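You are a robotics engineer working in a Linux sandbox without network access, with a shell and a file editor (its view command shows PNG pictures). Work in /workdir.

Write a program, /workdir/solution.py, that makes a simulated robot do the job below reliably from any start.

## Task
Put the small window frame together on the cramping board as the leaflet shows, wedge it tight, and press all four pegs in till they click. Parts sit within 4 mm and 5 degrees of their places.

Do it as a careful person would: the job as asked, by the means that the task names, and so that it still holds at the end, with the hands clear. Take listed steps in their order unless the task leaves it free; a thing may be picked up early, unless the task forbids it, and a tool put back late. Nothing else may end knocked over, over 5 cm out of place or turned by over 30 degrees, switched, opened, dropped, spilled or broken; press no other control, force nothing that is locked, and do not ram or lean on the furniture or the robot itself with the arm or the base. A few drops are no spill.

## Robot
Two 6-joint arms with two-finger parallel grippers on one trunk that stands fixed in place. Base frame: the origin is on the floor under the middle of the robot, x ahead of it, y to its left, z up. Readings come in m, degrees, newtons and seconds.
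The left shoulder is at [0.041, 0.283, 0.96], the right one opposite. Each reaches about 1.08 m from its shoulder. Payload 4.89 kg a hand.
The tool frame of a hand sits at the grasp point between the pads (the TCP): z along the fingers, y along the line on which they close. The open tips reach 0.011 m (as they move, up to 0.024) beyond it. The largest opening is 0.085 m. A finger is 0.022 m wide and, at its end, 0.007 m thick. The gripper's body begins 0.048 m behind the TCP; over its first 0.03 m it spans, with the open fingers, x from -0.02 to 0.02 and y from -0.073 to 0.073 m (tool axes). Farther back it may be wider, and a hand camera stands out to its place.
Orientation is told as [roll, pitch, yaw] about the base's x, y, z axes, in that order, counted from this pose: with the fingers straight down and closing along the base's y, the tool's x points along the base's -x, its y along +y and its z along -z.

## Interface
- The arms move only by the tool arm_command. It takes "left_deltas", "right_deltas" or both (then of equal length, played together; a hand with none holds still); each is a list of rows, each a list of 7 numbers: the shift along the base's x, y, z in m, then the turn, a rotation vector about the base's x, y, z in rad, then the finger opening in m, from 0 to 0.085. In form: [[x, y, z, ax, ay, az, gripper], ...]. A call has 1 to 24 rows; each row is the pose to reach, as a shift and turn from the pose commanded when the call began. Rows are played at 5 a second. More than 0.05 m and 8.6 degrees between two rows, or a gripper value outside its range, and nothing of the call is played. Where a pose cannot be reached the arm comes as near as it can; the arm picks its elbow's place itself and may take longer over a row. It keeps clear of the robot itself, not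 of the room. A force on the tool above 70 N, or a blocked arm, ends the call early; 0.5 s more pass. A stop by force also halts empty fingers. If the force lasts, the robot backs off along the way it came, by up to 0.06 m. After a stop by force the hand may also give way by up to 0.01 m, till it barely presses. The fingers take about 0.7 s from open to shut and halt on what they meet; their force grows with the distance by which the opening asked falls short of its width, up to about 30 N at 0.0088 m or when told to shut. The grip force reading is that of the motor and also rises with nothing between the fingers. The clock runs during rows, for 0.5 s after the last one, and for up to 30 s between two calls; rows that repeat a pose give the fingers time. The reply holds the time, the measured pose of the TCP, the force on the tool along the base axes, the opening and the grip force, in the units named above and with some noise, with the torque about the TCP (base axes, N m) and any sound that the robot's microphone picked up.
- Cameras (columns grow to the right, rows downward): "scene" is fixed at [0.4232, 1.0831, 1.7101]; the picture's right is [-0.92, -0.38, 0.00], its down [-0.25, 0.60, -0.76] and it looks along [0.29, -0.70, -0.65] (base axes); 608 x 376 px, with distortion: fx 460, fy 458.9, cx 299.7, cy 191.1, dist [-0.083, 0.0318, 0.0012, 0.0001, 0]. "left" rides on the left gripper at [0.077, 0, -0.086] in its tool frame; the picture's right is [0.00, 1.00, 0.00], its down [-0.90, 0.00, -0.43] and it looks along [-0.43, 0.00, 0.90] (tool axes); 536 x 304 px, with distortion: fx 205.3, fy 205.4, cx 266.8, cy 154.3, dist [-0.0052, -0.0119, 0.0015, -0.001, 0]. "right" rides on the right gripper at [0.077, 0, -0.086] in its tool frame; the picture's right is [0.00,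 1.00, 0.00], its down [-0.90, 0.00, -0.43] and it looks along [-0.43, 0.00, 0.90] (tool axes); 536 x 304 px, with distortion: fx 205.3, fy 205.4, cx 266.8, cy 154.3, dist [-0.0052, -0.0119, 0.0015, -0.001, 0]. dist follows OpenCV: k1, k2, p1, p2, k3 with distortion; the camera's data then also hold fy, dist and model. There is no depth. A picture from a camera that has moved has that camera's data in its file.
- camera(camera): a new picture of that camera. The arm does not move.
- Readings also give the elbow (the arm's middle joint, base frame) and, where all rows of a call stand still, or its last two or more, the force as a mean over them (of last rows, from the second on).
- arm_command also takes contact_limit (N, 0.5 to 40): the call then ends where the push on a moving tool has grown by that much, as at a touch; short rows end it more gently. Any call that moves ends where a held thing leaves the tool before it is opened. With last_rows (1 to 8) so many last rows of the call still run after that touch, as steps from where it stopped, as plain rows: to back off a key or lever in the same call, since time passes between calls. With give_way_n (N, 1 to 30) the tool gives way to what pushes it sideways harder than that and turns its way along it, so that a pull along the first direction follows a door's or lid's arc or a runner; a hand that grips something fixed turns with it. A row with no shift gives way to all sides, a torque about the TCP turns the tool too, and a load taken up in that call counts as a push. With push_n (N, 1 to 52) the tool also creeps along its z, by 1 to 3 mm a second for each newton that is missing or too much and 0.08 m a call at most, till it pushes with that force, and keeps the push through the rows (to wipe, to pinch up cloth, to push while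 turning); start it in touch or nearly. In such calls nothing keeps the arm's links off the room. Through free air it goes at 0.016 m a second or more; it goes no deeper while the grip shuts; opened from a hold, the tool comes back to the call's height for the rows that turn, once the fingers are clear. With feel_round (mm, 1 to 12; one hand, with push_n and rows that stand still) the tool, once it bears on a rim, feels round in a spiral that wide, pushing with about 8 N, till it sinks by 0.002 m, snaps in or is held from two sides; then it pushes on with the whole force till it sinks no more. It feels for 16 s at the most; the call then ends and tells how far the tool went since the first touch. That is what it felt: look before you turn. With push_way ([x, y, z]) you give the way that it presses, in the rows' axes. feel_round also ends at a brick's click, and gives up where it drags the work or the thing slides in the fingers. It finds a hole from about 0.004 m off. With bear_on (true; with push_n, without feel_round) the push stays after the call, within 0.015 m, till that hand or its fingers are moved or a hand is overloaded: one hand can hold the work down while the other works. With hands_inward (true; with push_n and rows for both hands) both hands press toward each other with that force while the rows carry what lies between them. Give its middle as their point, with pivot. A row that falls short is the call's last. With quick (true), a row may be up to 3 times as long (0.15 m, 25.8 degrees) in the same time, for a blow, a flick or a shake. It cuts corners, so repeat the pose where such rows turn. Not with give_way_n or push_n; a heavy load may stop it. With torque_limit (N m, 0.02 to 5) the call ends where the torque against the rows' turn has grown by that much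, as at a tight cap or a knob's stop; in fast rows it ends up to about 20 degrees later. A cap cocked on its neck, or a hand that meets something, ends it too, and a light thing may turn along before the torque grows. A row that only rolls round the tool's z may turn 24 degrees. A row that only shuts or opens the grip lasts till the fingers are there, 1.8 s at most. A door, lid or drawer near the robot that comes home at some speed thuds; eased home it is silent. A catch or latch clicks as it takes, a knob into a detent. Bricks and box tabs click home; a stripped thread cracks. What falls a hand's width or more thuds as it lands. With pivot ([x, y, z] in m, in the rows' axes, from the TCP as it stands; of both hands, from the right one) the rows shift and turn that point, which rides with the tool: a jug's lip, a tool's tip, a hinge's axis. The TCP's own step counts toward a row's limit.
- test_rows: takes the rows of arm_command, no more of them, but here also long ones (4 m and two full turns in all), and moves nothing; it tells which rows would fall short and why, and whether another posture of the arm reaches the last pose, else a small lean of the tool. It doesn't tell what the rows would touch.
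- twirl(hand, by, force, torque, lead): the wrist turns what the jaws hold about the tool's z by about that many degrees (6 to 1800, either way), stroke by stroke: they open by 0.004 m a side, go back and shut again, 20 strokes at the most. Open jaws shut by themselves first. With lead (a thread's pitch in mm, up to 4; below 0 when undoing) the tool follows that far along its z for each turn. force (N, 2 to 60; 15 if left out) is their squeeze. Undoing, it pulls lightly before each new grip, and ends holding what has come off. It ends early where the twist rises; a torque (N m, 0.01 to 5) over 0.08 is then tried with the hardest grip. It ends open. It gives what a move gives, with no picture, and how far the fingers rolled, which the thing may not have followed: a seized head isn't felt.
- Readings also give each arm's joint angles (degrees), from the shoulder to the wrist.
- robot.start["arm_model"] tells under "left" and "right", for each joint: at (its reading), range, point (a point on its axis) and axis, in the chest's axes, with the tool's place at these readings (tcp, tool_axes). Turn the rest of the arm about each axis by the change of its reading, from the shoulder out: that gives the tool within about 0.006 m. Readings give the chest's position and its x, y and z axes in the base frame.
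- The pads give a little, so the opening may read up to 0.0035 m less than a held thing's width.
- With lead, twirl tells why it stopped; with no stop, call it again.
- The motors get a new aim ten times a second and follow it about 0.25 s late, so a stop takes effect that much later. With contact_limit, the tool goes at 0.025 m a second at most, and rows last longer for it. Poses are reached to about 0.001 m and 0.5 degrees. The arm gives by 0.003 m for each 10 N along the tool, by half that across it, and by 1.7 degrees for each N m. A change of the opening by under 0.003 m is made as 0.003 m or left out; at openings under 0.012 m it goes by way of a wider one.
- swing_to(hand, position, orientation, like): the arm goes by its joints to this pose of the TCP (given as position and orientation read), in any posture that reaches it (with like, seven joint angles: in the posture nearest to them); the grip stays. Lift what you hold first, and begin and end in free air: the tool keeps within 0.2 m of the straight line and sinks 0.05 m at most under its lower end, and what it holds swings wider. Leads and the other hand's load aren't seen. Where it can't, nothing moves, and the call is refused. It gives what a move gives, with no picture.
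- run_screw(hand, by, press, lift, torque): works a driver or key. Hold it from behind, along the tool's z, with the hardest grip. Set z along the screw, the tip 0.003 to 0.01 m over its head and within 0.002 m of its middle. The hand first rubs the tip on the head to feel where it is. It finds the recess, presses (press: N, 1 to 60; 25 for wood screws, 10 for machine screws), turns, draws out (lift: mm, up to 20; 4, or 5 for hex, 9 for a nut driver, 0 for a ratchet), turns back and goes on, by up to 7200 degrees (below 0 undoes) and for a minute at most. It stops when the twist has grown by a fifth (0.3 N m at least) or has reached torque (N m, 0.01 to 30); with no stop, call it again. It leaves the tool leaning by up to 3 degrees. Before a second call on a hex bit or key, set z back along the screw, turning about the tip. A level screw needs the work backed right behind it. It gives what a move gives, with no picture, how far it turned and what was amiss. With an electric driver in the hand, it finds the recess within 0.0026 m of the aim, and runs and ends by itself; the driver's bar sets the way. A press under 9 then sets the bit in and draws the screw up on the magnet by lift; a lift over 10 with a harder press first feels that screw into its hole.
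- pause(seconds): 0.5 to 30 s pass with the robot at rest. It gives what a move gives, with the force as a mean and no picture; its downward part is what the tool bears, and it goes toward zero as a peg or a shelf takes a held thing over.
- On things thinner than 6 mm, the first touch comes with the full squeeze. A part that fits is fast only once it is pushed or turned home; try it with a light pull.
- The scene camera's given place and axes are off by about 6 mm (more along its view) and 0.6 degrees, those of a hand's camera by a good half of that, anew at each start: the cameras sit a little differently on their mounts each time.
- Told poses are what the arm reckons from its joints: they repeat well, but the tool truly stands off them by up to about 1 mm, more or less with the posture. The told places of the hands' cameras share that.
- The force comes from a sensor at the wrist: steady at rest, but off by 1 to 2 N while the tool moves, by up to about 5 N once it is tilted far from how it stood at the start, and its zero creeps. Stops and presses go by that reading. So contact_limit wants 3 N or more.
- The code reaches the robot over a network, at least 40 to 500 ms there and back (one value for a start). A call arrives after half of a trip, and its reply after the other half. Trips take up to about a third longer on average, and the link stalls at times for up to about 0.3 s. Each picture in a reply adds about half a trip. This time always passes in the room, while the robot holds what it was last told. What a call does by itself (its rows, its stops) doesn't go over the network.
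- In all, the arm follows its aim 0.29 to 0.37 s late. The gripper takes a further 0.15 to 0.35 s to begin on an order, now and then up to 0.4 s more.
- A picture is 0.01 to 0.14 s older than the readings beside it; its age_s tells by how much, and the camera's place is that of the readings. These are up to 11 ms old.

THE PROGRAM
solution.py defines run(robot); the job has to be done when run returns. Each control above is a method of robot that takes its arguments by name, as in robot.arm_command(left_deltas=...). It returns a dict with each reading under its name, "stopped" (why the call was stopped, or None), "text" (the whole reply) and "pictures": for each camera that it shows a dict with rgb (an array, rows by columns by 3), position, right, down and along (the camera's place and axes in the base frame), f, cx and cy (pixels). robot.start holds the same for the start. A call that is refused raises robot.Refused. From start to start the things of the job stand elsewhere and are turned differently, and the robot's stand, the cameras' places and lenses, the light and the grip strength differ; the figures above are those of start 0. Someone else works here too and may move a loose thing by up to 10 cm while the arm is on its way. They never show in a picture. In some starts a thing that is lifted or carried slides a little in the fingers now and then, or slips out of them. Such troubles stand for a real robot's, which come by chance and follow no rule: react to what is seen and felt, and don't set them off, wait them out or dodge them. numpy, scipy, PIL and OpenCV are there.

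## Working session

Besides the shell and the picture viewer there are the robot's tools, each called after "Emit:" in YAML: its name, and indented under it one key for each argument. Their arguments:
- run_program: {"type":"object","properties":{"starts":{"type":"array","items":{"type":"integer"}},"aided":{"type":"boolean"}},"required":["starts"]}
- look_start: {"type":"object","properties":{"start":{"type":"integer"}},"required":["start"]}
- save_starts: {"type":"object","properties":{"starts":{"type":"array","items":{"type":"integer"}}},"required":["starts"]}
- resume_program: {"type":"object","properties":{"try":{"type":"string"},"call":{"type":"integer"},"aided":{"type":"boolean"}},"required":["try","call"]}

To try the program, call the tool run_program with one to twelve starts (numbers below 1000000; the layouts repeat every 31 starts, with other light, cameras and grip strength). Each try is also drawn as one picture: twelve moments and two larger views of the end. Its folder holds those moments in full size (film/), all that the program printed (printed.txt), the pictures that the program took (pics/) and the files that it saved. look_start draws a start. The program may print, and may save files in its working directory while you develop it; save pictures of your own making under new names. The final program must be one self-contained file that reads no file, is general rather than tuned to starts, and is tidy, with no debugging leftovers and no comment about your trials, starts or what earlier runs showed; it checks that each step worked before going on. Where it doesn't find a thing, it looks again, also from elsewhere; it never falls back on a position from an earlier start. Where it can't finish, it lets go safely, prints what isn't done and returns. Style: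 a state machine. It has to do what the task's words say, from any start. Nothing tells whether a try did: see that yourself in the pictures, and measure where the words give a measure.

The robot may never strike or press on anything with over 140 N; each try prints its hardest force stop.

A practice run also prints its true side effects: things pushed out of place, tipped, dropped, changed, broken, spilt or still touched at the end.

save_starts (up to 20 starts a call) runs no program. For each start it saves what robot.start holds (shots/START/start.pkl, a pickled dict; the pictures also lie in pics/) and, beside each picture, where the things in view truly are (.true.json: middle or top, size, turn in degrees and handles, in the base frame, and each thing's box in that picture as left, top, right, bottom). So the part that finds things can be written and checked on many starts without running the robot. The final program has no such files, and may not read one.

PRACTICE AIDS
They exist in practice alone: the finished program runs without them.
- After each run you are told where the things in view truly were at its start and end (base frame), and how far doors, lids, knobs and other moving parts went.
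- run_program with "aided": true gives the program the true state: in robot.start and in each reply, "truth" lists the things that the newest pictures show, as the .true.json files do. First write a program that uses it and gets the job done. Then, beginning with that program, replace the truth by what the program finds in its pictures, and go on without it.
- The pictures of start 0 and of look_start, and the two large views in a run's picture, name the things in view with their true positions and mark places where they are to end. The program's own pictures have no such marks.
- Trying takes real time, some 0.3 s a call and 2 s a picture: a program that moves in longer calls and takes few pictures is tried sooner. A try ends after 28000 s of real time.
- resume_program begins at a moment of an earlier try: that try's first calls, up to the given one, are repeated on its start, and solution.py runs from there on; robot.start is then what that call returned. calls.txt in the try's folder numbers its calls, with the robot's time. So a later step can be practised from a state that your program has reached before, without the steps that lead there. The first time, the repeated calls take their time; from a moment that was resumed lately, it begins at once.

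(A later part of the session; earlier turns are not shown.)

View /workdir/v/a.png

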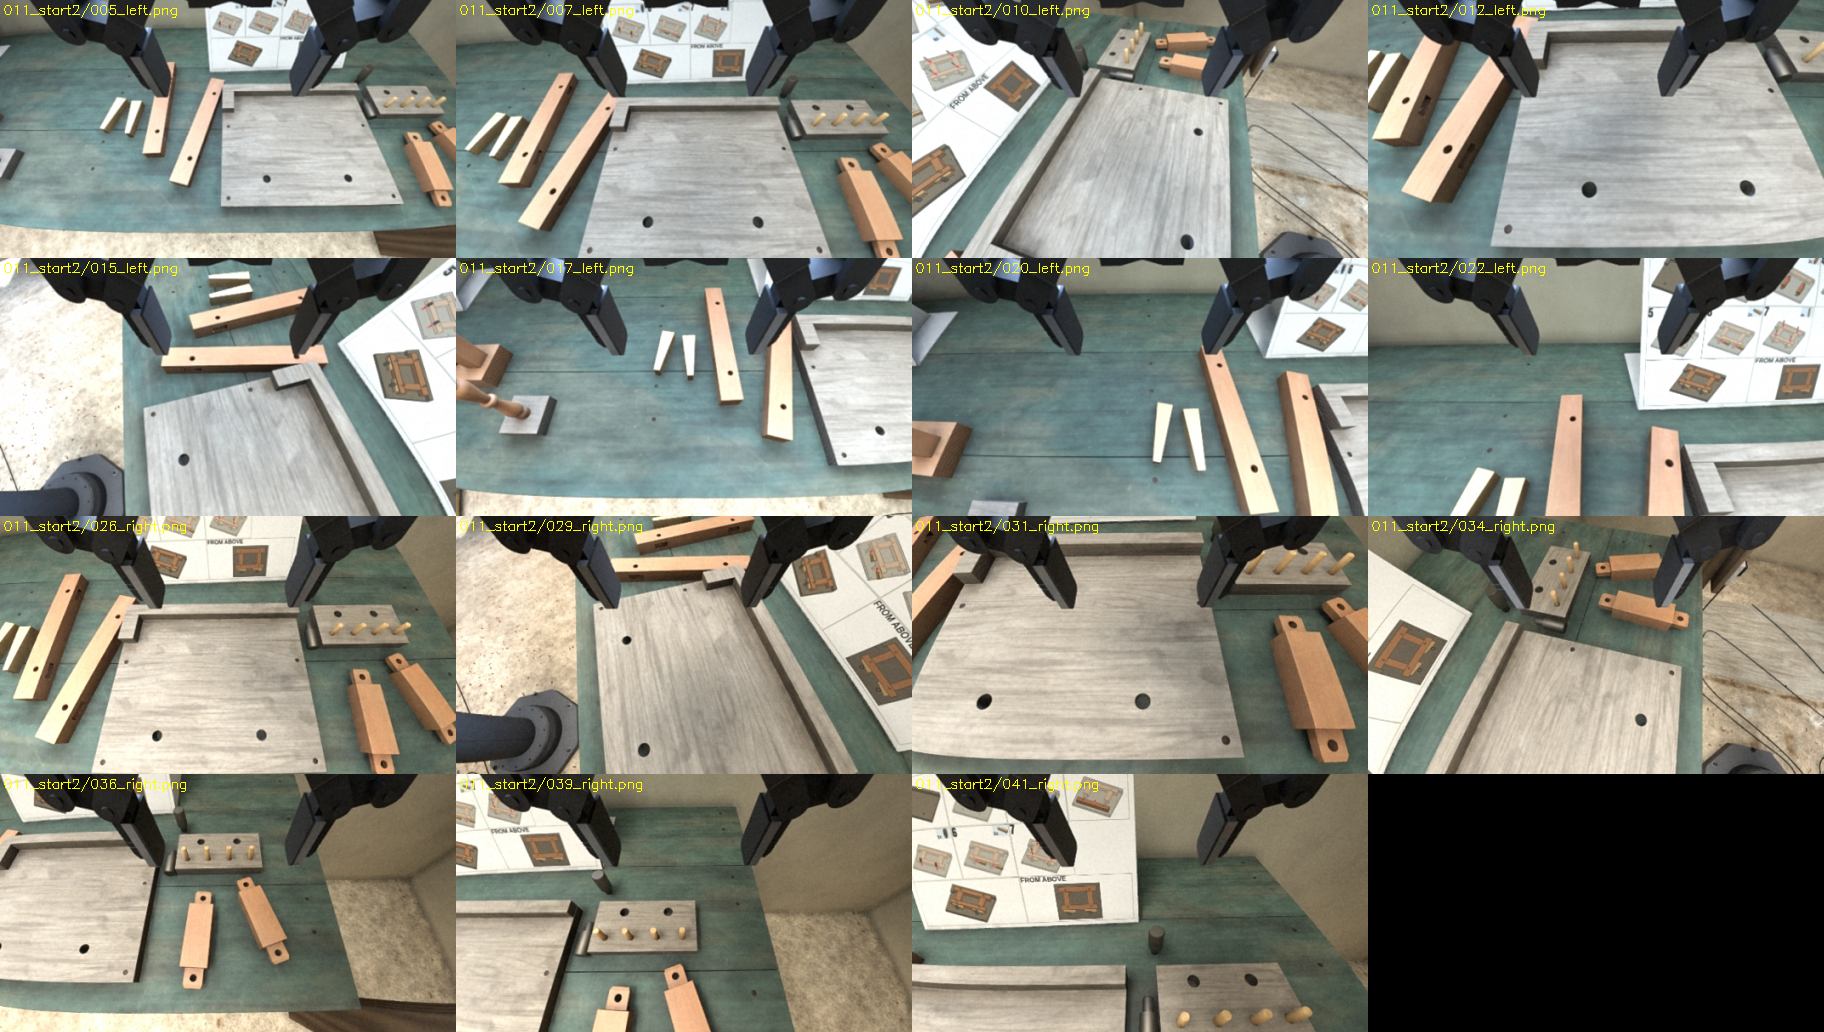

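Emit:
run_program:
  starts: [4,7,16,18,24,27,17,29,23,1]
  aided: true

```text
start 4: the program ran to its end; ended at 56 s after 35 calls; force stops 0; side effects: none; picture: runs/012_start4/film.png
truly, at the start (base frame, m): frame stile middle [0.77, 0.301, 0.755], turned 19.0 degrees; frame rail middle [0.717, -0.231, 0.755], turned -13.0 degrees; cramp wedge middle [0.794, 0.443, 0.752], turned -2.0 degrees; frame stile middle [0.787, 0.58, 0.755], turned -4.0 degrees; frame rail middle [0.769, -0.404, 0.755], turned -104.0 degrees; cramp wedge middle [1.091, 0.359, 0.752], turned 125.0 degrees; round dog middle [0.978, -0.093, 0.77], turned -96.0 degrees; round dog middle [1.056, -0.347, 0.77], turned -132.0 degrees; frame peg middle [0.879, -0.212, 0.773], turned -3.0 degrees; frame peg middle [0.877, -0.256, 0.773], turned -3.0 degrees; frame peg middle [0.875, -0.3, 0.773], turned -3.0 degrees; frame peg middle [0.873, -0.344, 0.773], turned -3.0 degrees; power switch middle [0.394, -0.67, 0.875], turned to 90.0 degrees (shut 0.0, open 90.0); baluster middle [0.738, 0.73, 0.829], turned -90.0 degrees
truly, at the end (base frame, m): frame stile middle [0.77, 0.301, 0.755], turned 19.0 degrees; frame rail middle [0.717, -0.231, 0.755], turned -13.0 degrees; cramp wedge middle [0.794, 0.443, 0.752], turned -2.0 degrees; frame stile middle [0.787, 0.58, 0.755], turned -4.0 degrees; frame rail middle [0.769, -0.404, 0.755], turned -104.0 degrees; cramp wedge middle [1.091, 0.359, 0.752], turned 125.0 degrees; round dog middle [0.978, -0.093, 0.77], turned -96.0 degrees; round dog middle [1.056, -0.347, 0.77], turned -132.0 degrees; frame peg middle [0.879, -0.212, 0.773], turned -3.0 degrees; frame peg middle [0.877, -0.256, 0.773], turned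 -3.0 degrees; frame peg middle [0.875, -0.3, 0.773], turned -3.0 degrees; frame peg middle [0.873, -0.344, 0.773], turned -3.0 degrees; peg block middle [0.9, -0.279, 0.752], turned -93.0 degrees; leaflet middle [1.148, 0.013, 0.873], turned -100.0 degrees; baluster middle [0.738, 0.73, 0.829], turned -90.0 degrees; drilled block middle [0.738, 0.73, 0.752], turned -90.0 degrees
truly, parts that move: power switch turns from 0 (shut) to 90 (open) degrees: 90 at the start, 90 to 90 on the way, 90 at the end
[0.78403578 0.02033966 0.762     ]
[0.78948907 0.0209412  0.762     ] -0.2724472270516397
[0.94589171 0.95955755 0.67637128] [-0.2864235  -0.00376896 -0.1179753 ]
[0.76890004 1.51881112 2.85758062] [ 0.15213719 -0.61731925  0.47023931]

start 7: the program ran to its end; ended at 62 s after 33 calls; force stops 0; side effects: none; picture: runs/012_start7/film.png
truly, at the start (base frame, m): frame stile middle [0.943, 0.212, 0.755], turned -95.0 degrees; frame rail middle [0.764, -0.353, 0.755], turned -13.0 degrees; cramp wedge middle [0.72, 0.221, 0.752], turned -84.0 degrees; frame stile middle [0.862, 0.236, 0.755], turned 90.0 degrees; frame rail middle [0.783, -0.51, 0.755], turned -112.0 degrees; cramp wedge middle [0.727, 0.379, 0.752], turned 139.0 degrees; round dog middle [0.944, -0.325, 0.77], turned -117.0 degrees; round dog middle [1.134, -0.377, 0.77], turned 86.0 degrees; frame peg middle [0.91, -0.408, 0.773], turned -1.0 degrees; frame peg middle [0.91, -0.452, 0.773], turned -1.0 degrees; frame peg middle [0.909, -0.496, 0.773], turned -1.0 degrees; frame peg middle [0.909, -0.54, 0.773], turned -1.0 degrees
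truly, at the end (base frame, m): frame stile middle [0.943, 0.212, 0.755], turned -95.0 degrees; frame rail middle [0.764, -0.353, 0.755], turned -13.0 degrees; cramp wedge middle [0.72, 0.221, 0.752], turned -84.0 degrees; frame stile middle [0.862, 0.236, 0.755], turned 90.0 degrees; frame rail middle [0.783, -0.51, 0.755], turned -112.0 degrees; round dog middle [0.944, -0.325, 0.77], turned -117.0 degrees; round dog middle [1.134, -0.377, 0.77], turned 86.0 degrees; frame peg middle [0.91, -0.408, 0.773], turned -1.0 degrees; frame peg middle [0.91, -0.452, 0.773], turned -1.0 degrees; frame peg middle [0.909, -0.496, 0.773], turned -1.0 degrees; frame peg middle [0.909, -0.54, 0.773], turned -1.0 degrees; peg block middle [0.933, -0.475, 0.752], turned -91.0 degrees; leaflet middle [1.122, -0.1, 0.873], turned -81.0 degrees; baluster middle [0.738, 0.58, 0.829], turned -90.0 degrees; drilled block middle [0.738, 0.58, 0.752], turned -90.0 degrees; ball finial middle [0.843, 0.715, 0.965], turned -90.0 degrees
[ 0.80603352 -0.12978154  0.762     ]
[ 0.80303421 -0.12908639  0.762     ] -0.015446016664109418
[-0.89408694  2.16040865 -6.26685385] [-0.04438185 -0.07474998  0.24584869]
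[3.78050941 4.24303955 6.3586489 ] [-0.06143946  0.43070873  0.31463616]

start 16: the program ran to its end; ended at 53 s after 33 calls; force stops 0; side effects: none; picture: runs/012_start16/film.png
truly, at the start (base frame, m): frame stile middle [0.846, 0.211, 0.755], turned 171.0 degrees; frame rail middle [0.712, -0.233, 0.755], turned 0.0 degrees; cramp wedge middle [0.827, 0.471, 0.752], turned -57.0 degrees; frame stile middle [0.82, 0.316, 0.755], turned 176.0 degrees; frame rail middle [0.804, -0.494, 0.755], turned -11.0 degrees; cramp wedge middle [1.019, 0.398, 0.752], turned 27.0 degrees; round dog middle [0.986, -0.367, 0.77], turned -164.0 degrees; round dog middle [0.98, -0.288, 0.752], turned -81.0 degrees; frame peg middle [0.846, -0.267, 0.773], turned 10.0 degrees; frame peg middle [0.853, -0.31, 0.773], turned 10.0 degrees; frame peg middle [0.861, -0.353, 0.773], turned 10.0 degrees; frame peg middle [0.868, -0.397, 0.773], turned 10.0 degrees; peg block middle [0.881, -0.328, 0.752], turned -80.0 degrees
truly, at the end (base frame, m): frame stile middle [0.846, 0.211, 0.755], turned 171.0 degrees; frame rail middle [0.712, -0.233, 0.755], turned 0.0 degrees; cramp wedge middle [0.827, 0.471, 0.752], turned -57.0 degrees; frame stile middle [0.82, 0.316, 0.755], turned 176.0 degrees; frame rail middle [0.804, -0.494, 0.755], turned -11.0 degrees; cramp wedge middle [1.019, 0.398, 0.752], turned 27.0 degrees; round dog middle [0.986, -0.367, 0.77], turned -164.0 degrees; round dog middle [0.98, -0.288, 0.752], turned -81.0 degrees; frame peg middle [0.846, -0.267, 0.773], turned 10.0 degrees; frame peg middle [0.868, -0.397, 0.773], turned 10.0 degrees; peg block middle [0.881, -0.328, 0.752], turned -80.0 degrees; leaflet middle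 [1.136, 0.078, 0.873], turned -94.0 degrees
[ 0.80012561 -0.03446808  0.762     ]
[ 0.80303507 -0.03000592  0.762     ] -0.19157941246194135
[ 2.82546751  2.65284401 -3.75195433] [-0.20498592  0.30951437 -0.20946964]
[-2.45610972  3.37929834  0.72119486] [-0.09004195 -0.12415768  0.04338445]

start 18: the program ran to its end; ended at 57 s after 35 calls; force stops 0; side effects: none; picture: runs/012_start18/film.png
truly, at the start (base frame, m): frame stile middle [0.793, 0.189, 0.755], turned -179.0 degrees; frame rail middle [0.717, -0.292, 0.755], turned 13.0 degrees; cramp wedge middle [0.905, 0.435, 0.752], turned -1.0 degrees; frame stile middle [0.892, 0.277, 0.755], turned 1.0 degrees; frame rail middle [0.739, -0.405, 0.755], turned 15.0 degrees; cramp wedge middle [0.735, 0.413, 0.752], turned -12.0 degrees; round dog middle [0.868, -0.253, 0.752], turned 7.0 degrees; round dog middle [0.997, -0.384, 0.77], turned -178.0 degrees; frame peg middle [0.881, -0.324, 0.773], turned 1.0 degrees; frame peg middle [0.882, -0.368, 0.773], turned 1.0 degrees; frame peg middle [0.883, -0.412, 0.773], turned 1.0 degrees; frame peg middle [0.885, -0.456, 0.773], turned 1.0 degrees; peg block middle [0.907, -0.39, 0.752], turned -89.0 degrees
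truly, at the end (base frame, m): frame stile middle [0.793, 0.189, 0.755], turned -179.0 degrees; frame rail middle [0.717, -0.292, 0.755], turned 13.0 degrees; cramp wedge middle [0.905, 0.435, 0.752], turned -1.0 degrees; frame stile middle [0.892, 0.277, 0.755], turned 1.0 degrees; frame rail middle [0.739, -0.405, 0.755], turned 15.0 degrees; cramp wedge middle [0.735, 0.413, 0.752], turned -12.0 degrees; round dog middle [0.868, -0.253, 0.752], turned 7.0 degrees; round dog middle [0.997, -0.384, 0.77], turned -178.0 degrees; frame peg middle [0.881, -0.324, 0.773], turned 1.0 degrees; frame peg middle [0.882, -0.368, 0.773], turned 1.0 degrees; frame peg middle [0.883, -0.412, 0.773], turned 1.0 degrees; frame peg middle [0.885, -0.456, 0.773], turned 1.0 degrees; leaflet middle [1.106, -0.118, 0.873], turned -98.0 degrees; peg block middle [0.907, -0.39, 0.752], turned -89.0 degrees; drilled block middle [0.738, 0.68, 0.752], turned -90.0 degrees
[ 0.78863199 -0.02548537  0.762     ]
[ 0.78964611 -0.02957072  0.762     ] 0.38866545999684915
[-1.51561909  1.64042059  2.32397625] [0.84678714 0.01786    0.72107311]
[-2.30137966 -1.71191042  4.37043404] [-0.05925499  0.25135665  0.2672168 ]

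start 24: the program ran to its end; ended at 72 s after 37 calls; force stops 0; side effects: none; picture: runs/012_start24/film.png
truly, at the start (base frame, m): frame stile middle [0.806, 0.133, 0.755], turned -177.0 degrees; frame rail middle [0.743, -0.343, 0.755], turned 8.0 degrees; cramp wedge middle [0.73, 0.372, 0.752], turned -61.0 degrees; frame stile middle [0.857, 0.228, 0.755], turned -170.0 degrees; frame rail middle [0.729, -0.492, 0.755], turned -90.0 degrees; cramp wedge middle [0.81, 0.063, 0.752], turned 8.0 degrees; round dog middle [0.906, -0.596, 0.77], turned -167.0 degrees; round dog middle [0.968, -0.248, 0.77], turned -67.0 degrees; frame peg middle [0.908, -0.394, 0.773], turned -1.0 degrees; frame peg middle [0.907, -0.438, 0.773], turned -1.0 degrees; frame peg middle [0.907, -0.482, 0.773], turned -1.0 degrees; frame peg middle [0.906, -0.526, 0.773], turned -1.0 degrees; peg block middle [0.931, -0.46, 0.752], turned -91.0 degrees
truly, at the end (base frame, m): frame stile middle [0.806, 0.133, 0.755], turned -177.0 degrees; frame rail middle [0.743, -0.343, 0.755], turned 8.0 degrees; cramp wedge middle [0.73, 0.372, 0.752], turned -61.0 degrees; frame stile middle [0.857, 0.228, 0.755], turned -170.0 degrees; frame rail middle [0.729, -0.492, 0.755], turned -90.0 degrees; cramp wedge middle [0.81, 0.063, 0.752], turned 8.0 degrees; round dog middle [0.906, -0.596, 0.77], turned -167.0 degrees; round dog middle [0.968, -0.248, 0.77], turned -67.0 degrees; frame peg middle [0.908, -0.394, 0.773], turned -1.0 degrees; frame peg middle [0.907, -0.438, 0.773], turned -1.0 degrees; frame peg middle [0.907, -0.482, 0.773], turned -1.0 degrees; frame peg middle [0.906, -0.526, 0.773], turned -1.0 degrees; peg block middle [0.931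, -0.46, 0.752], turned -91.0 degrees; baluster middle [0.738, 0.58, 0.829], turned -90.0 degrees; leaflet middle [1.153, -0.081, 0.873], turned -94.0 degrees; drilled block middle [0.738, 0.58, 0.752], turned -90.0 degrees
[ 0.79531509 -0.13555474  0.762     ]
[ 0.80350784 -0.13001282  0.762     ] -0.10820293369163889
[0.39159335 2.65011899 0.28664927] [-0.03571697  1.12079428 -1.05159146]
[-0.22233875  1.02782865 -2.29709594] [-0.28532899 -0.13855361 -0.10586261]

start 27: the program ran to its end; ended at 58 s after 33 calls; force stops 0; side effects: none; picture: runs/012_start27/film.png
truly, at the start (base frame, m): frame stile middle [0.968, 0.342, 0.755], turned 16.0 degrees; frame rail middle [0.719, -0.165, 0.755], turned 7.0 degrees; cramp wedge middle [0.683, 0.413, 0.752], turned -13.0 degrees; frame stile middle [0.823, 0.494, 0.755], turned -7.0 degrees; frame rail middle [0.748, -0.301, 0.755], turned -83.0 degrees; cramp wedge middle [0.744, 0.307, 0.752], turned -102.0 degrees; round dog middle [1.005, -0.311, 0.77], turned 6.0 degrees; round dog middle [0.875, -0.369, 0.77], turned 142.0 degrees; frame peg middle [0.875, -0.159, 0.773], turned -5.0 degrees; frame peg middle [0.872, -0.203, 0.773], turned -5.0 degrees; frame peg middle [0.868, -0.247, 0.773], turned -5.0 degrees; frame peg middle [0.865, -0.29, 0.773], turned -5.0 degrees; power switch middle [0.394, -0.62, 0.875], turned to 90.0 degrees (shut 0.0, open 90.0); planer plug middle [0.433, -0.56, 0.62], turned -90.0 degrees
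truly, at the end (base frame, m): frame stile middle [0.968, 0.342, 0.755], turned 16.0 degrees; frame rail middle [0.719, -0.165, 0.755], turned 7.0 degrees; frame stile middle [0.823, 0.494, 0.755], turned -7.0 degrees; frame rail middle [0.748, -0.301, 0.755], turned -83.0 degrees; cramp wedge middle [0.744, 0.307, 0.752], turned -102.0 degrees; round dog middle [1.005, -0.311, 0.77], turned 6.0 degrees; round dog middle [0.875, -0.369, 0.77], turned 142.0 degrees; frame peg middle [0.875, -0.159, 0.773], turned -5.0 degrees; frame peg middle [0.872, -0.203, 0.773], turned -5.0 degrees; frame peg middle [0.868, -0.247, 0.773], turned -5.0 degrees; frame peg middle [0.865, -0.29, 0.773], turned -5.0 degrees; peg block middle [0.894, -0.227, 0.752], turned -95.0 degrees; leaflet middle [1.103, 0.039, 0.873], turned -81.0 degrees
truly, parts that move: power switch turns from 0 (shut) to 90 (open) degrees: 90 at the start, 90 to 90 on the way, 90 at the end
[0.8059197  0.07414676 0.762     ]
[0.80365851 0.07037266 0.762     ] 0.1510988945638622
[-0.59267263 -0.56794059 -2.18682392] [ 0.14457395 -0.4179793   0.22462916]
[-0.59598271 -3.21927611  8.02932427] [ 0.05588319  0.20686724 -0.08720933]

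start 17: the program ran to its end; ended at 59 s after 35 calls; force stops 0; side effects: none; picture: runs/012_start17/film.png
truly, at the start (base frame, m): frame stile middle [0.862, 0.256, 0.755], turned -7.0 degrees; frame rail middle [0.797, -0.225, 0.755], turned 1.0 degrees; cramp wedge middle [0.962, 0.508, 0.752], turned 85.0 degrees; frame stile middle [0.912, 0.382, 0.755], turned 179.0 degrees; frame rail middle [0.777, -0.35, 0.755], turned -22.0 degrees; cramp wedge middle [0.837, 0.516, 0.752], turned 36.0 degrees; round dog middle [0.965, -0.428, 0.77], turned 117.0 degrees; round dog middle [1.045, -0.41, 0.77], turned -101.0 degrees; frame peg middle [0.932, -0.212, 0.773], turned 0.0 degrees; frame peg middle [0.932, -0.256, 0.773], turned 0.0 degrees; frame peg middle [0.932, -0.3, 0.773], turned 0.0 degrees; frame peg middle [0.933, -0.344, 0.773], turned 0.0 degrees; power switch middle [0.444, -0.67, 0.875], turned to 90.0 degrees (shut 0.0, open 90.0); planer plug middle [0.483, -0.61, 0.62], turned -90.0 degrees
truly, at the end (base frame, m): frame stile middle [0.862, 0.256, 0.755], turned -7.0 degrees; frame rail middle [0.797, -0.225, 0.755], turned 1.0 degrees; cramp wedge middle [0.962, 0.508, 0.752], turned 85.0 degrees; frame stile middle [0.912, 0.382, 0.755], turned 179.0 degrees; frame rail middle [0.777, -0.35, 0.755], turned -22.0 degrees; cramp wedge middle [0.837, 0.516, 0.752], turned 36.0 degrees; round dog middle [0.965, -0.428, 0.77], turned 117.0 degrees; round dog middle [1.045, -0.41, 0.77], turned -101.0 degrees; frame peg middle [0.932, -0.212, 0.773], turned 0.0 degrees; frame peg middle [0.932, -0.256, 0.773], turned 0.0 degrees; frame peg middle [0.932, -0.3, 0.773], turned 0.0 degrees; frame peg middle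 [0.933, -0.344, 0.773], turned 0.0 degrees; peg block middle [0.956, -0.278, 0.752], turned -90.0 degrees; leaflet middle [1.171, 0.013, 0.873], turned -86.0 degrees; baluster middle [0.788, 0.73, 0.829], turned -90.0 degrees
truly, parts that move: power switch turns from 0 (shut) to 90 (open) degrees: 90 at the start, 90 to 90 on the way, 90 at the end
[0.85540839 0.01537817 0.762     ]
[0.85352168 0.02023195 0.762     ] 0.013310673193222348
[ 4.15226861  0.80625375 -4.43777395] [ 0.00786541 -0.01017913  0.07590325]
[ 0.03474051 -1.58369397  5.50135974] [0.21330218 0.12415958 0.13934777]

start 29: the program ran to its end; ended at 57 s after 33 calls; force stops 0; side effects: none; picture: runs/012_start29/film.png
truly, at the start (base frame, m): frame stile middle [0.806, 0.301, 0.755], turned 174.0 degrees; frame rail middle [0.9, -0.371, 0.755], turned 2.0 degrees; cramp wedge middle [0.769, 0.547, 0.752], turned -115.0 degrees; frame stile middle [0.9, 0.396, 0.755], turned -1.0 degrees; frame rail middle [0.684, -0.212, 0.755], turned 113.0 degrees; cramp wedge middle [0.998, 0.52, 0.752], turned -121.0 degrees; round dog middle [0.967, 0.116, 0.77], turned -34.0 degrees; round dog middle [0.771, -0.134, 0.77], turned 56.0 degrees; frame peg middle [0.926, -0.17, 0.773], turned 4.0 degrees; frame peg middle [0.929, -0.213, 0.773], turned 4.0 degrees; frame peg middle [0.933, -0.257, 0.773], turned 4.0 degrees; frame peg middle [0.936, -0.301, 0.773], turned 4.0 degrees; baluster middle [0.738, 0.78, 0.829], turned -90.0 degrees; drilled block middle [0.738, 0.78, 0.752], turned -90.0 degrees
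truly, at the end (base frame, m): frame stile middle [0.806, 0.301, 0.755], turned 174.0 degrees; frame rail middle [0.9, -0.371, 0.755], turned 2.0 degrees; cramp wedge middle [0.769, 0.547, 0.752], turned -115.0 degrees; frame stile middle [0.9, 0.396, 0.755], turned -1.0 degrees; frame rail middle [0.684, -0.212, 0.755], turned 113.0 degrees; cramp wedge middle [0.998, 0.52, 0.752], turned -121.0 degrees; round dog middle [0.967, 0.116, 0.77], turned -34.0 degrees; frame peg middle [0.926, -0.17, 0.773], turned 4.0 degrees; frame peg middle [0.929, -0.213, 0.773], turned 4.0 degrees; frame peg middle [0.933, -0.257, 0.773], turned 4.0 degrees; frame peg middle [0.936, -0.301, 0.773], turned 4.0 degrees; peg block middle [0.955, -0.234, 0.752], turned -86.0 degrees; leaflet middle [1.117, 0.108, 0.873], turned -94.0 degrees; baluster middle [0.738, 0.78, 0.829], turned -90.0 degrees
truly, parts that move: power switch turns from 0 (shut) to 90 (open) degrees: 90 at the start, 90 to 90 on the way, 90 at the end
[0.82002532 0.06830596 0.762     ]
[0.82484189 0.06550428 0.762     ] -1.0724102510247562
[0.72263941 2.29750396 2.01792188] [ 0.0992691  -0.55674513  0.31954662]
[-10.17894924   2.35754953   4.51781927] [0.40842963 0.94393217 1.05702179]

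start 23: the program ran to its end; ended at 53 s after 33 calls; force stops 0; side effects: none; picture: runs/012_start23/film.png
truly, at the start (base frame, m): frame stile middle [0.778, 0.221, 0.755], turned 177.0 degrees; frame rail middle [0.647, -0.278, 0.755], turned 97.0 degrees; cramp wedge middle [0.782, 0.404, 0.752], turned 84.0 degrees; frame stile middle [0.949, 0.463, 0.755], turned 80.0 degrees; frame rail middle [0.737, -0.466, 0.755], turned 132.0 degrees; cramp wedge middle [0.705, 0.512, 0.752], turned 70.0 degrees; round dog middle [0.768, -0.299, 0.77], turned 130.0 degrees; round dog middle [1.025, -0.338, 0.77], turned 169.0 degrees; frame peg middle [0.87, -0.306, 0.773], turned 13.0 degrees; frame peg middle [0.88, -0.349, 0.773], turned 13.0 degrees; frame peg middle [0.89, -0.392, 0.773], turned 13.0 degrees; frame peg middle [0.9, -0.435, 0.773], turned 13.0 degrees
truly, at the end (base frame, m): frame stile middle [0.778, 0.221, 0.755], turned 177.0 degrees; frame rail middle [0.647, -0.278, 0.755], turned 97.0 degrees; cramp wedge middle [0.782, 0.404, 0.752], turned 84.0 degrees; frame stile middle [0.949, 0.463, 0.755], turned 80.0 degrees; frame rail middle [0.737, -0.466, 0.755], turned 132.0 degrees; cramp wedge middle [0.705, 0.512, 0.752], turned 70.0 degrees; round dog middle [0.768, -0.299, 0.77], turned 130.0 degrees; round dog middle [1.025, -0.338, 0.77], turned 169.0 degrees; frame peg middle [0.87, -0.306, 0.773], turned 13.0 degrees; frame peg middle [0.88, -0.349, 0.773], turned 13.0 degrees; frame peg middle [0.89, -0.392, 0.773], turned 13.0 degrees; frame peg middle [0.9, -0.435, 0.773], turned 13.0 degrees; peg block middle [0.908, -0.365, 0.752], turned -77.0 degrees; leaflet middle [1.117, -0.011, 0.873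], turned -88.0 degrees; baluster middle [0.738, 0.68, 0.829], turned -90.0 degrees; drilled block middle [0.738, 0.68, 0.752], turned -90.0 degrees
[ 0.80336513 -0.03173708  0.762     ]
[ 0.80289996 -0.03071847  0.762     ] -0.0818364766729287
[-0.24318974  0.52378442 -3.21688617] [0.03803359 0.10076224 0.03525316]
[-1.78380652 -3.5231469  -6.56309199] [-0.39009175  0.00607797 -0.0463979 ]

start 1: the program ran to its end; ended at 60 s after 33 calls; force stops 0; side effects: none; picture: runs/012_start1/film.png
truly, at the start (base frame, m): frame stile middle [0.768, 0.305, 0.755], turned 17.0 degrees; frame rail middle [0.747, -0.151, 0.755], turned 6.0 degrees; cramp wedge middle [0.712, 0.601, 0.752], turned 114.0 degrees; frame stile middle [0.808, 0.4, 0.755], turned 180.0 degrees; frame rail middle [0.675, -0.318, 0.755], turned 105.0 degrees; cramp wedge middle [0.768, 0.49, 0.752], turned -12.0 degrees; round dog middle [0.831, -0.297, 0.77], turned 61.0 degrees; round dog middle [0.807, -0.246, 0.77], turned 122.0 degrees; frame peg middle [0.889, -0.174, 0.773], turned 0.0 degrees; frame peg middle [0.889, -0.218, 0.773], turned 0.0 degrees; frame peg middle [0.889, -0.262, 0.773], turned 0.0 degrees; frame peg middle [0.889, -0.306, 0.773], turned 0.0 degrees; peg block middle [0.913, -0.24, 0.752], turned -90.0 degrees; baluster middle [0.738, 0.78, 0.829], turned -90.0 degrees
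truly, at the end (base frame, m): frame stile middle [0.768, 0.305, 0.755], turned 17.0 degrees; frame rail middle [0.747, -0.151, 0.755], turned 6.0 degrees; cramp wedge middle [0.712, 0.601, 0.752], turned 114.0 degrees; frame stile middle [0.808, 0.4, 0.755], turned 180.0 degrees; frame rail middle [0.675, -0.318, 0.755], turned 105.0 degrees; cramp wedge middle [0.768, 0.49, 0.752], turned -12.0 degrees; round dog middle [0.831, -0.297, 0.77], turned 61.0 degrees; round dog middle [0.807, -0.246, 0.77], turned 122.0 degrees; frame peg middle [0.889, -0.174, 0.773], turned 0.0 degrees; frame peg middle [0.889, -0.218, 0.773], turned 0.0 degrees; frame peg middle [0.889, -0.262, 0.773], turned 0.0 degrees; frame peg middle [0.889, -0.306, 0.773], turned 0.0 degrees; peg block middle [0.913, -0.24, 0.752], turned -90.0 degrees; leaflet middle [1.101, 0.022, 0.873], turned -86.0 degrees; baluster middle [0.738, 0.78, 0.829], turned -90.0 degrees
truly, parts that move: power switch turns from 0 (shut) to 90 (open) degrees: 90 at the start, 90 to 90 on the way, 90 at the end
[0.80494569 0.06932251 0.762     ]
[0.80289944 0.0701607  0.762     ] -0.09040493483625282
[ 2.19971734  0.47688595 -0.76670599] [ 0.22961602 -0.10071601  0.08997163]
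[ 0.45802385 -1.26475808  5.21488924] [-0.13656164 -0.31436048  0.42998598]
```

```bash
cd /workdir && ls src dev runs && cat src/10_geometry.py src/20_shapes.py
```

```text
dev:
ba0.py
build.py
cal0.npy
col.py
geo.py
grid.py
head1.py
layouts.py
lib0.py
m1.py
m2.py
m3.py
mock.py
mont.py
sol.py
t_board.py
t_plan.py
t_survey.py
x_log.py
x_survey.py

runs:
002_start1
004_start0
005_start0
006_start0
007_start0
008_start0
009_start0
010_start13
010_start2
010_start4
010_start7
011_start13
011_start2
012_start1
012_start16
012_start17
012_start18
012_start23
012_start24
012_start27
012_start29
012_start4
012_start7

src:
10_geometry.py
20_shapes.py
30_hand.py
40_vision.py
50_scene.py
60_arm.py
70_plan.py
80_job.py
"""Builds the small window frame on the cramping board, wedges it and presses its pegs home.

The hand cameras are calibrated on the board, the parts are found by fitting their edges, and
every grip, push and route is checked against a box model of the arms and the bench. Lengths
are in metres, angles in degrees. A tool pose is (x, y, z, yaw, tilt, roll).
"""
import itertools

import cv2
import numpy as np
from numpy.linalg import inv, norm
from scipy.spatial.transform import Rotation

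BENCH_Z = 0.740
BOARD_Z = 0.762
UP = np.array([0.0, 0.0, 1.0])
CUBE = np.array(list(itertools.product((-1.0, 1.0), repeat=3)))
FINGERS_DOWN = np.diag([-1.0, 1.0, -1.0])


class Trouble(Exception):
    """A step went wrong in a way that a fresh look and another try may put right."""


# ---------------------------------------------------------------- geometry

def frame(x=0.0, y=0.0, z=0.0, yaw=0.0, pitch=0.0, roll=0.0):
    result = np.eye(4)
    result[:3, :3] = Rotation.from_euler("xyz", [roll, pitch, yaw], degrees=True).as_matrix()
    result[:3, 3] = x, y, z
    return result


def nudge(change):
    """The frame for a small shift and a rotation vector in degrees."""
    result = np.eye(4)
    result[:3, :3] = cv2.Rodrigues(np.radians(change[3:]))[0]
    result[:3, 3] = change[:3]
    return result


def carry(transform, points):
    return np.asarray(points) @ transform[:3, :3].T + transform[:3, 3]


def unit(vectors):
    return vectors / np.maximum(norm(vectors, axis=-1, keepdims=True), 1e-9)


def wrap(angle):
    return (angle + 180.0) % 360.0 - 180.0


def heading(vector):
    return np.degrees(np.arctan2(vector[..., 1], vector[..., 0]))


def ramp(value, low, high):
    return np.clip((value - low) / (high - low), 0.0, 1.0)


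def combinations(*choices):
    """One column for each list of choices, running through all their combinations."""
    return [grid.ravel() for grid in np.meshgrid(*choices, indexing="ij")]


def tool_frames(poses):
    poses = np.asarray(poses, float)
    flat = poses.reshape(-1, 6)
    frames = np.tile(np.eye(4), (len(flat), 1, 1))
    if len(flat):
        turns = Rotation.from_euler("ZXY", flat[:, [3, 5, 4]] * [1, 1, -1], degrees=True)
        frames[:, :3, :3] = turns.as_matrix() @ FINGERS_DOWN
        frames[:, :3, 3] = flat[:, :3]
    return frames.reshape(poses.shape[:-1] + (4, 4))


def tool_poses(frames):
    """Yaw and roll are those of the closing line, and tilt leans the fingers about that line."""
    closing = frames[..., :3, 1]
    yaw = wrap(heading(closing) - 90.0)
    roll = np.degrees(np.arcsin(np.clip(closing[..., 2], -1.0, 1.0)))
    tilt = np.degrees(np.arctan2(-frames[..., 2, 0], -frames[..., 2, 2]))
    return np.concatenate([frames[..., :3, 3], np.stack([yaw, tilt, roll], -1)], -1)


def shifted(pose, shift):
    return np.asarray(pose) + np.r_[shift, 0.0, 0.0, 0.0]


def box(x0, x1, y0, y1, z0, z1):
    """A box, as the map that stretches the cube from -1 to 1 over it."""
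    result = np.diag([abs(x1 - x0) / 2, abs(y1 - y0) / 2, abs(z1 - z0) / 2, 1.0])
    result[:3, 3] = (x0 + x1) / 2, (y0 + y1) / 2, (z0 + z1) / 2
    return result


def beams(starts, ends, side, radius):
    """Square boxes round the lines from starts to ends."""
    half = (ends - starts) / 2
    boxes = np.tile(np.eye(4), (len(starts), 1, 1))
    boxes[:, :3] = np.stack([half, side * radius, np.cross(unit(half), side) * radius, starts + half], -1)
    return boxes


def clearance(boxes, obstacles, enough=0.03):
    """The least gap between each row of boxes and the obstacles, by separating axes."""
    least = np.full(boxes.shape[:-2], enough)
    spans, middles = boxes[..., :3, :3], boxes[..., :3, 3]
    for obstacle in obstacles:
        half = norm(obstacle[:3, :3], axis=0)
        axes = (obstacle[:3, :3] / half).T
        offset = middles - obstacle[:3, 3]
        gap = (abs(offset @ axes.T) - half - abs(axes @ spans).sum(-1)).max(-1)
        near = gap < least
        if near.any():
            own = unit(spans[near].transpose(0, 2, 1))
            tests = np.concatenate([own, unit(np.cross(own[:, :, None], axes).reshape(-1, 9, 3))], 1)
            apart = (abs(tests @ offset[near][:, :, None])[..., 0] - abs(tests @ spans[near]).sum(-1)
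                     - abs(tests @ obstacle[:3, :3]).sum(-1))
            least[near] = np.minimum(least[near], np.maximum(gap[near], apart.max(-1)))
    return least.min(-1)


# ---------------------------------------------------------------- shapes

def oblong(x0, x1, y0, y1):
    return [(x0, y0), (x1, y0), (x1, y1), (x0, y1)]


def circle(x, y, radius, sides=16):
    turn = np.linspace(0.0, 2 * np.pi, sides, endpoint=False)
    return np.c_[x + radius * np.cos(turn), y + radius * np.sin(turn)]


def level(outline, z):
    return np.c_[outline, np.full(len(outline), z)]


def prism(outline, z0, z1):
    return level(outline, z0), level(outline, z1)


def turned(x0, radius0, x1, radius1):
    """A cylinder or a blunt cone along x."""
    return tuple(np.roll(level(circle(0.0, 0.0, radius, 24), x), 1, axis=1)
                 for x, radius in ((x0, radius0), (x1, radius1)))


class Shape:
    """Convex solids, each spanned between two outlines, and the rims of holes in their faces."""

    def __init__(self, name, solids, rims=(), spacing=0.004):
        self.name = name
        self.corners = [np.vstack(solid) for solid in solids]
        self.boxes = np.array([box(*np.c_[c.min(0), c.max(0)].ravel()) for c in self.corners])
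        self.planes = []
        edges, skin = [], []
        for low, high in solids:
            middle = (low.mean(0) + high.mean(0)) / 2
            sides = unit(np.cross(np.roll(low, -1, 0) - low, high - low))
            sides *= np.sign(((low - middle) * sides).sum(1))[:, None]
            top = unit(high.mean(0) - middle)
            normals, anchors = np.vstack([sides, top, -top]), np.vstack([low, high[0], low[0]])
            self.planes.append(np.c_[normals, -(normals * anchors).sum(1)])
            for i in range(len(low)):
                edges += [(low[i - 1], low[i], sides[i - 1], -top, 0), (high[i - 1], high[i], sides[i - 1], top, 0),
                          (low[i], high[i], sides[i - 1], sides[i], 1 if len(low) > 8 else 0)]
            skin += [middle + 0.6 * (share * low + (1 - share) * high - middle) for share in (0.0, 0.5, 1.0)]
        for rim, normal in rims:
            edges += [(rim[i - 1], rim[i], normal, normal, 2) for i in range(len(rim))]
        samples = []
        for start, end, one, other, style in edges:
            count = max(1, round(norm(end - start) / spacing))
            samples += [np.r_[start + (end - start) * (i + 0.5) / count, unit(end - start), one, other, style]
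                        for i in range(count)]
        self.points, self.tangents, self.one, self.other, style = np.split(np.array(samples), [3, 6, 9, 12], 1)
        self.is_smooth, self.is_rim = style[:, 0] == 1, style[:, 0] == 2
        self.inside = np.vstack(skin)

    def edges_seen_from(self, eye):
        sight = unit(eye - self.points)
        one, other = (sight * self.one).sum(1), (sight * self.other).sum(1)
        facing = np.where(self.is_smooth, one * other < 0, np.maximum(one, other) > 0.25 * self.is_rim)
        return np.flatnonzero(facing & (abs((sight * self.tangents).sum(1)) < 0.95))


def holes(places, radius, z):
    return [(level(circle(x, y, radius), z), UP) for x, y in places]


def mortise(x):
    return level(oblong(x - 0.0155, x + 0.0155, -0.0055, 0.0055), 0.02)[:, [0, 2, 1]], np.array([0.0, 1.0, 0.0])


def tenon(way):
    outline = [(0.055, -0.015), (0.079, -0.015), (0.085, -0.012), (0.085, 0.012), (0.079, 0.015), (0.055, 0.015)]
    return prism(np.array(outline) * way, -0.005, 0.005)


DOG_HOLES = [(-0.0975, 0.085), (-0.0975, -0.085)]
STILE_HOLES = [(0.095, 0.005), (-0.095, 0.005)]
BLOCK_HOLES = [(x, -0.024) for x in (-0.066, -0.022, 0.022, 0.066)]

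BOARD = Shape("board",
              [prism(oblong(-0.15, 0.15, -0.18, 0.18), BENCH_Z - BOARD_Z, 0.0),
               prism(oblong(0.125, 0.15, -0.18, 0.18), 0.0, 0.022), prism(oblong(0.07, 0.125, 0.15, 0.18), 0.0, 0.022)],
              holes(DOG_HOLES, 0.008, 0.0) + holes(itertools.product((-0.135, 0.03), (-0.165, 0.165)), 0.004, 0.0),
              spacing=0.01)
LEAFLET = Shape("leaflet", [prism(oblong(0.0, 0.305, -0.215, 0.215), -0.002, 0.0)], spacing=0.01)
BLOCK = Shape("peg block", [prism(oblong(-0.09, 0.09, -0.0475, 0.0475), -0.012, 0.012)],
              holes([(-0.04, 0.024), (0.04, 0.024)], 0.008, 0.012))
STILE = Shape("stile", [prism(oblong(-0.15, 0.15, -0.02, 0.02), -0.015, 0.015)],
              holes(STILE_HOLES, 0.005, 0.015) + [mortise(-0.095), mortise(0.095)], spacing=0.006)
RAIL = Shape("rail", [prism(oblong(-0.055, 0.055, -0.022, 0.022), -0.015, 0.015), tenon(1), tenon(-1)],
             holes([(-0.07, 0.0), (0.07, 0.0)], 0.0053, 0.005))
WEDGE = Shape("wedge", [prism([(-0.05, -0.006), (0.05, -0.014), (0.05, 0.014), (-0.05, 0.006)], -0.012, 0.012)],
              spacing=0.003)
DOG = Shape("dog", [turned(-0.01, 0.012, 0.03, 0.012), turned(-0.027, 0.0077, -0.01, 0.0077),
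                    turned(-0.03, 0.0055, -0.027, 0.0077)], spacing=0.0025)
PEG = Shape("peg", [turned(-0.016, 0.005, 0.025, 0.005), turned(-0.025, 0.0025, -0.016, 0.005)], spacing=0.002)


class Thing:
    """A shape at the pose where it was last seen."""

    def __init__(self, shape, pose):
        self.shape, self.pose = shape, pose

    @property
    def middle(self):
        return self.pose[:3, 3]

    @property
    def boxes(self):
        return self.pose @ self.shape.boxes

    @property
    def corners(self):
        return carry(self.pose, np.vstack(self.shape.corners))

    def hides(self, points, eye):
        """Which of the points lie behind or in this thing, as seen from the eye."""
        back = inv(self.pose)
        points, eye = carry(back, points), carry(back, eye)
        hidden = np.zeros(len(points), bool)
        for planes in self.shape.planes:
            here = points @ planes[:, :3].T + planes[:, 3] + 0.0006
            there = planes[:, :3] @ eye + planes[:, 3] + 0.0006
            share = here / np.where(abs(here - there) < 1e-9, 1e-9, here - there)
            enters = np.where(here > 0, np.where(there < 0, share, 2.0), 0.0).max(1)
            leaves = np.where((here <= 0) & (there > 0), share, 1.0).min(1)
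            hidden |= enters < leaves
        return hidden
```

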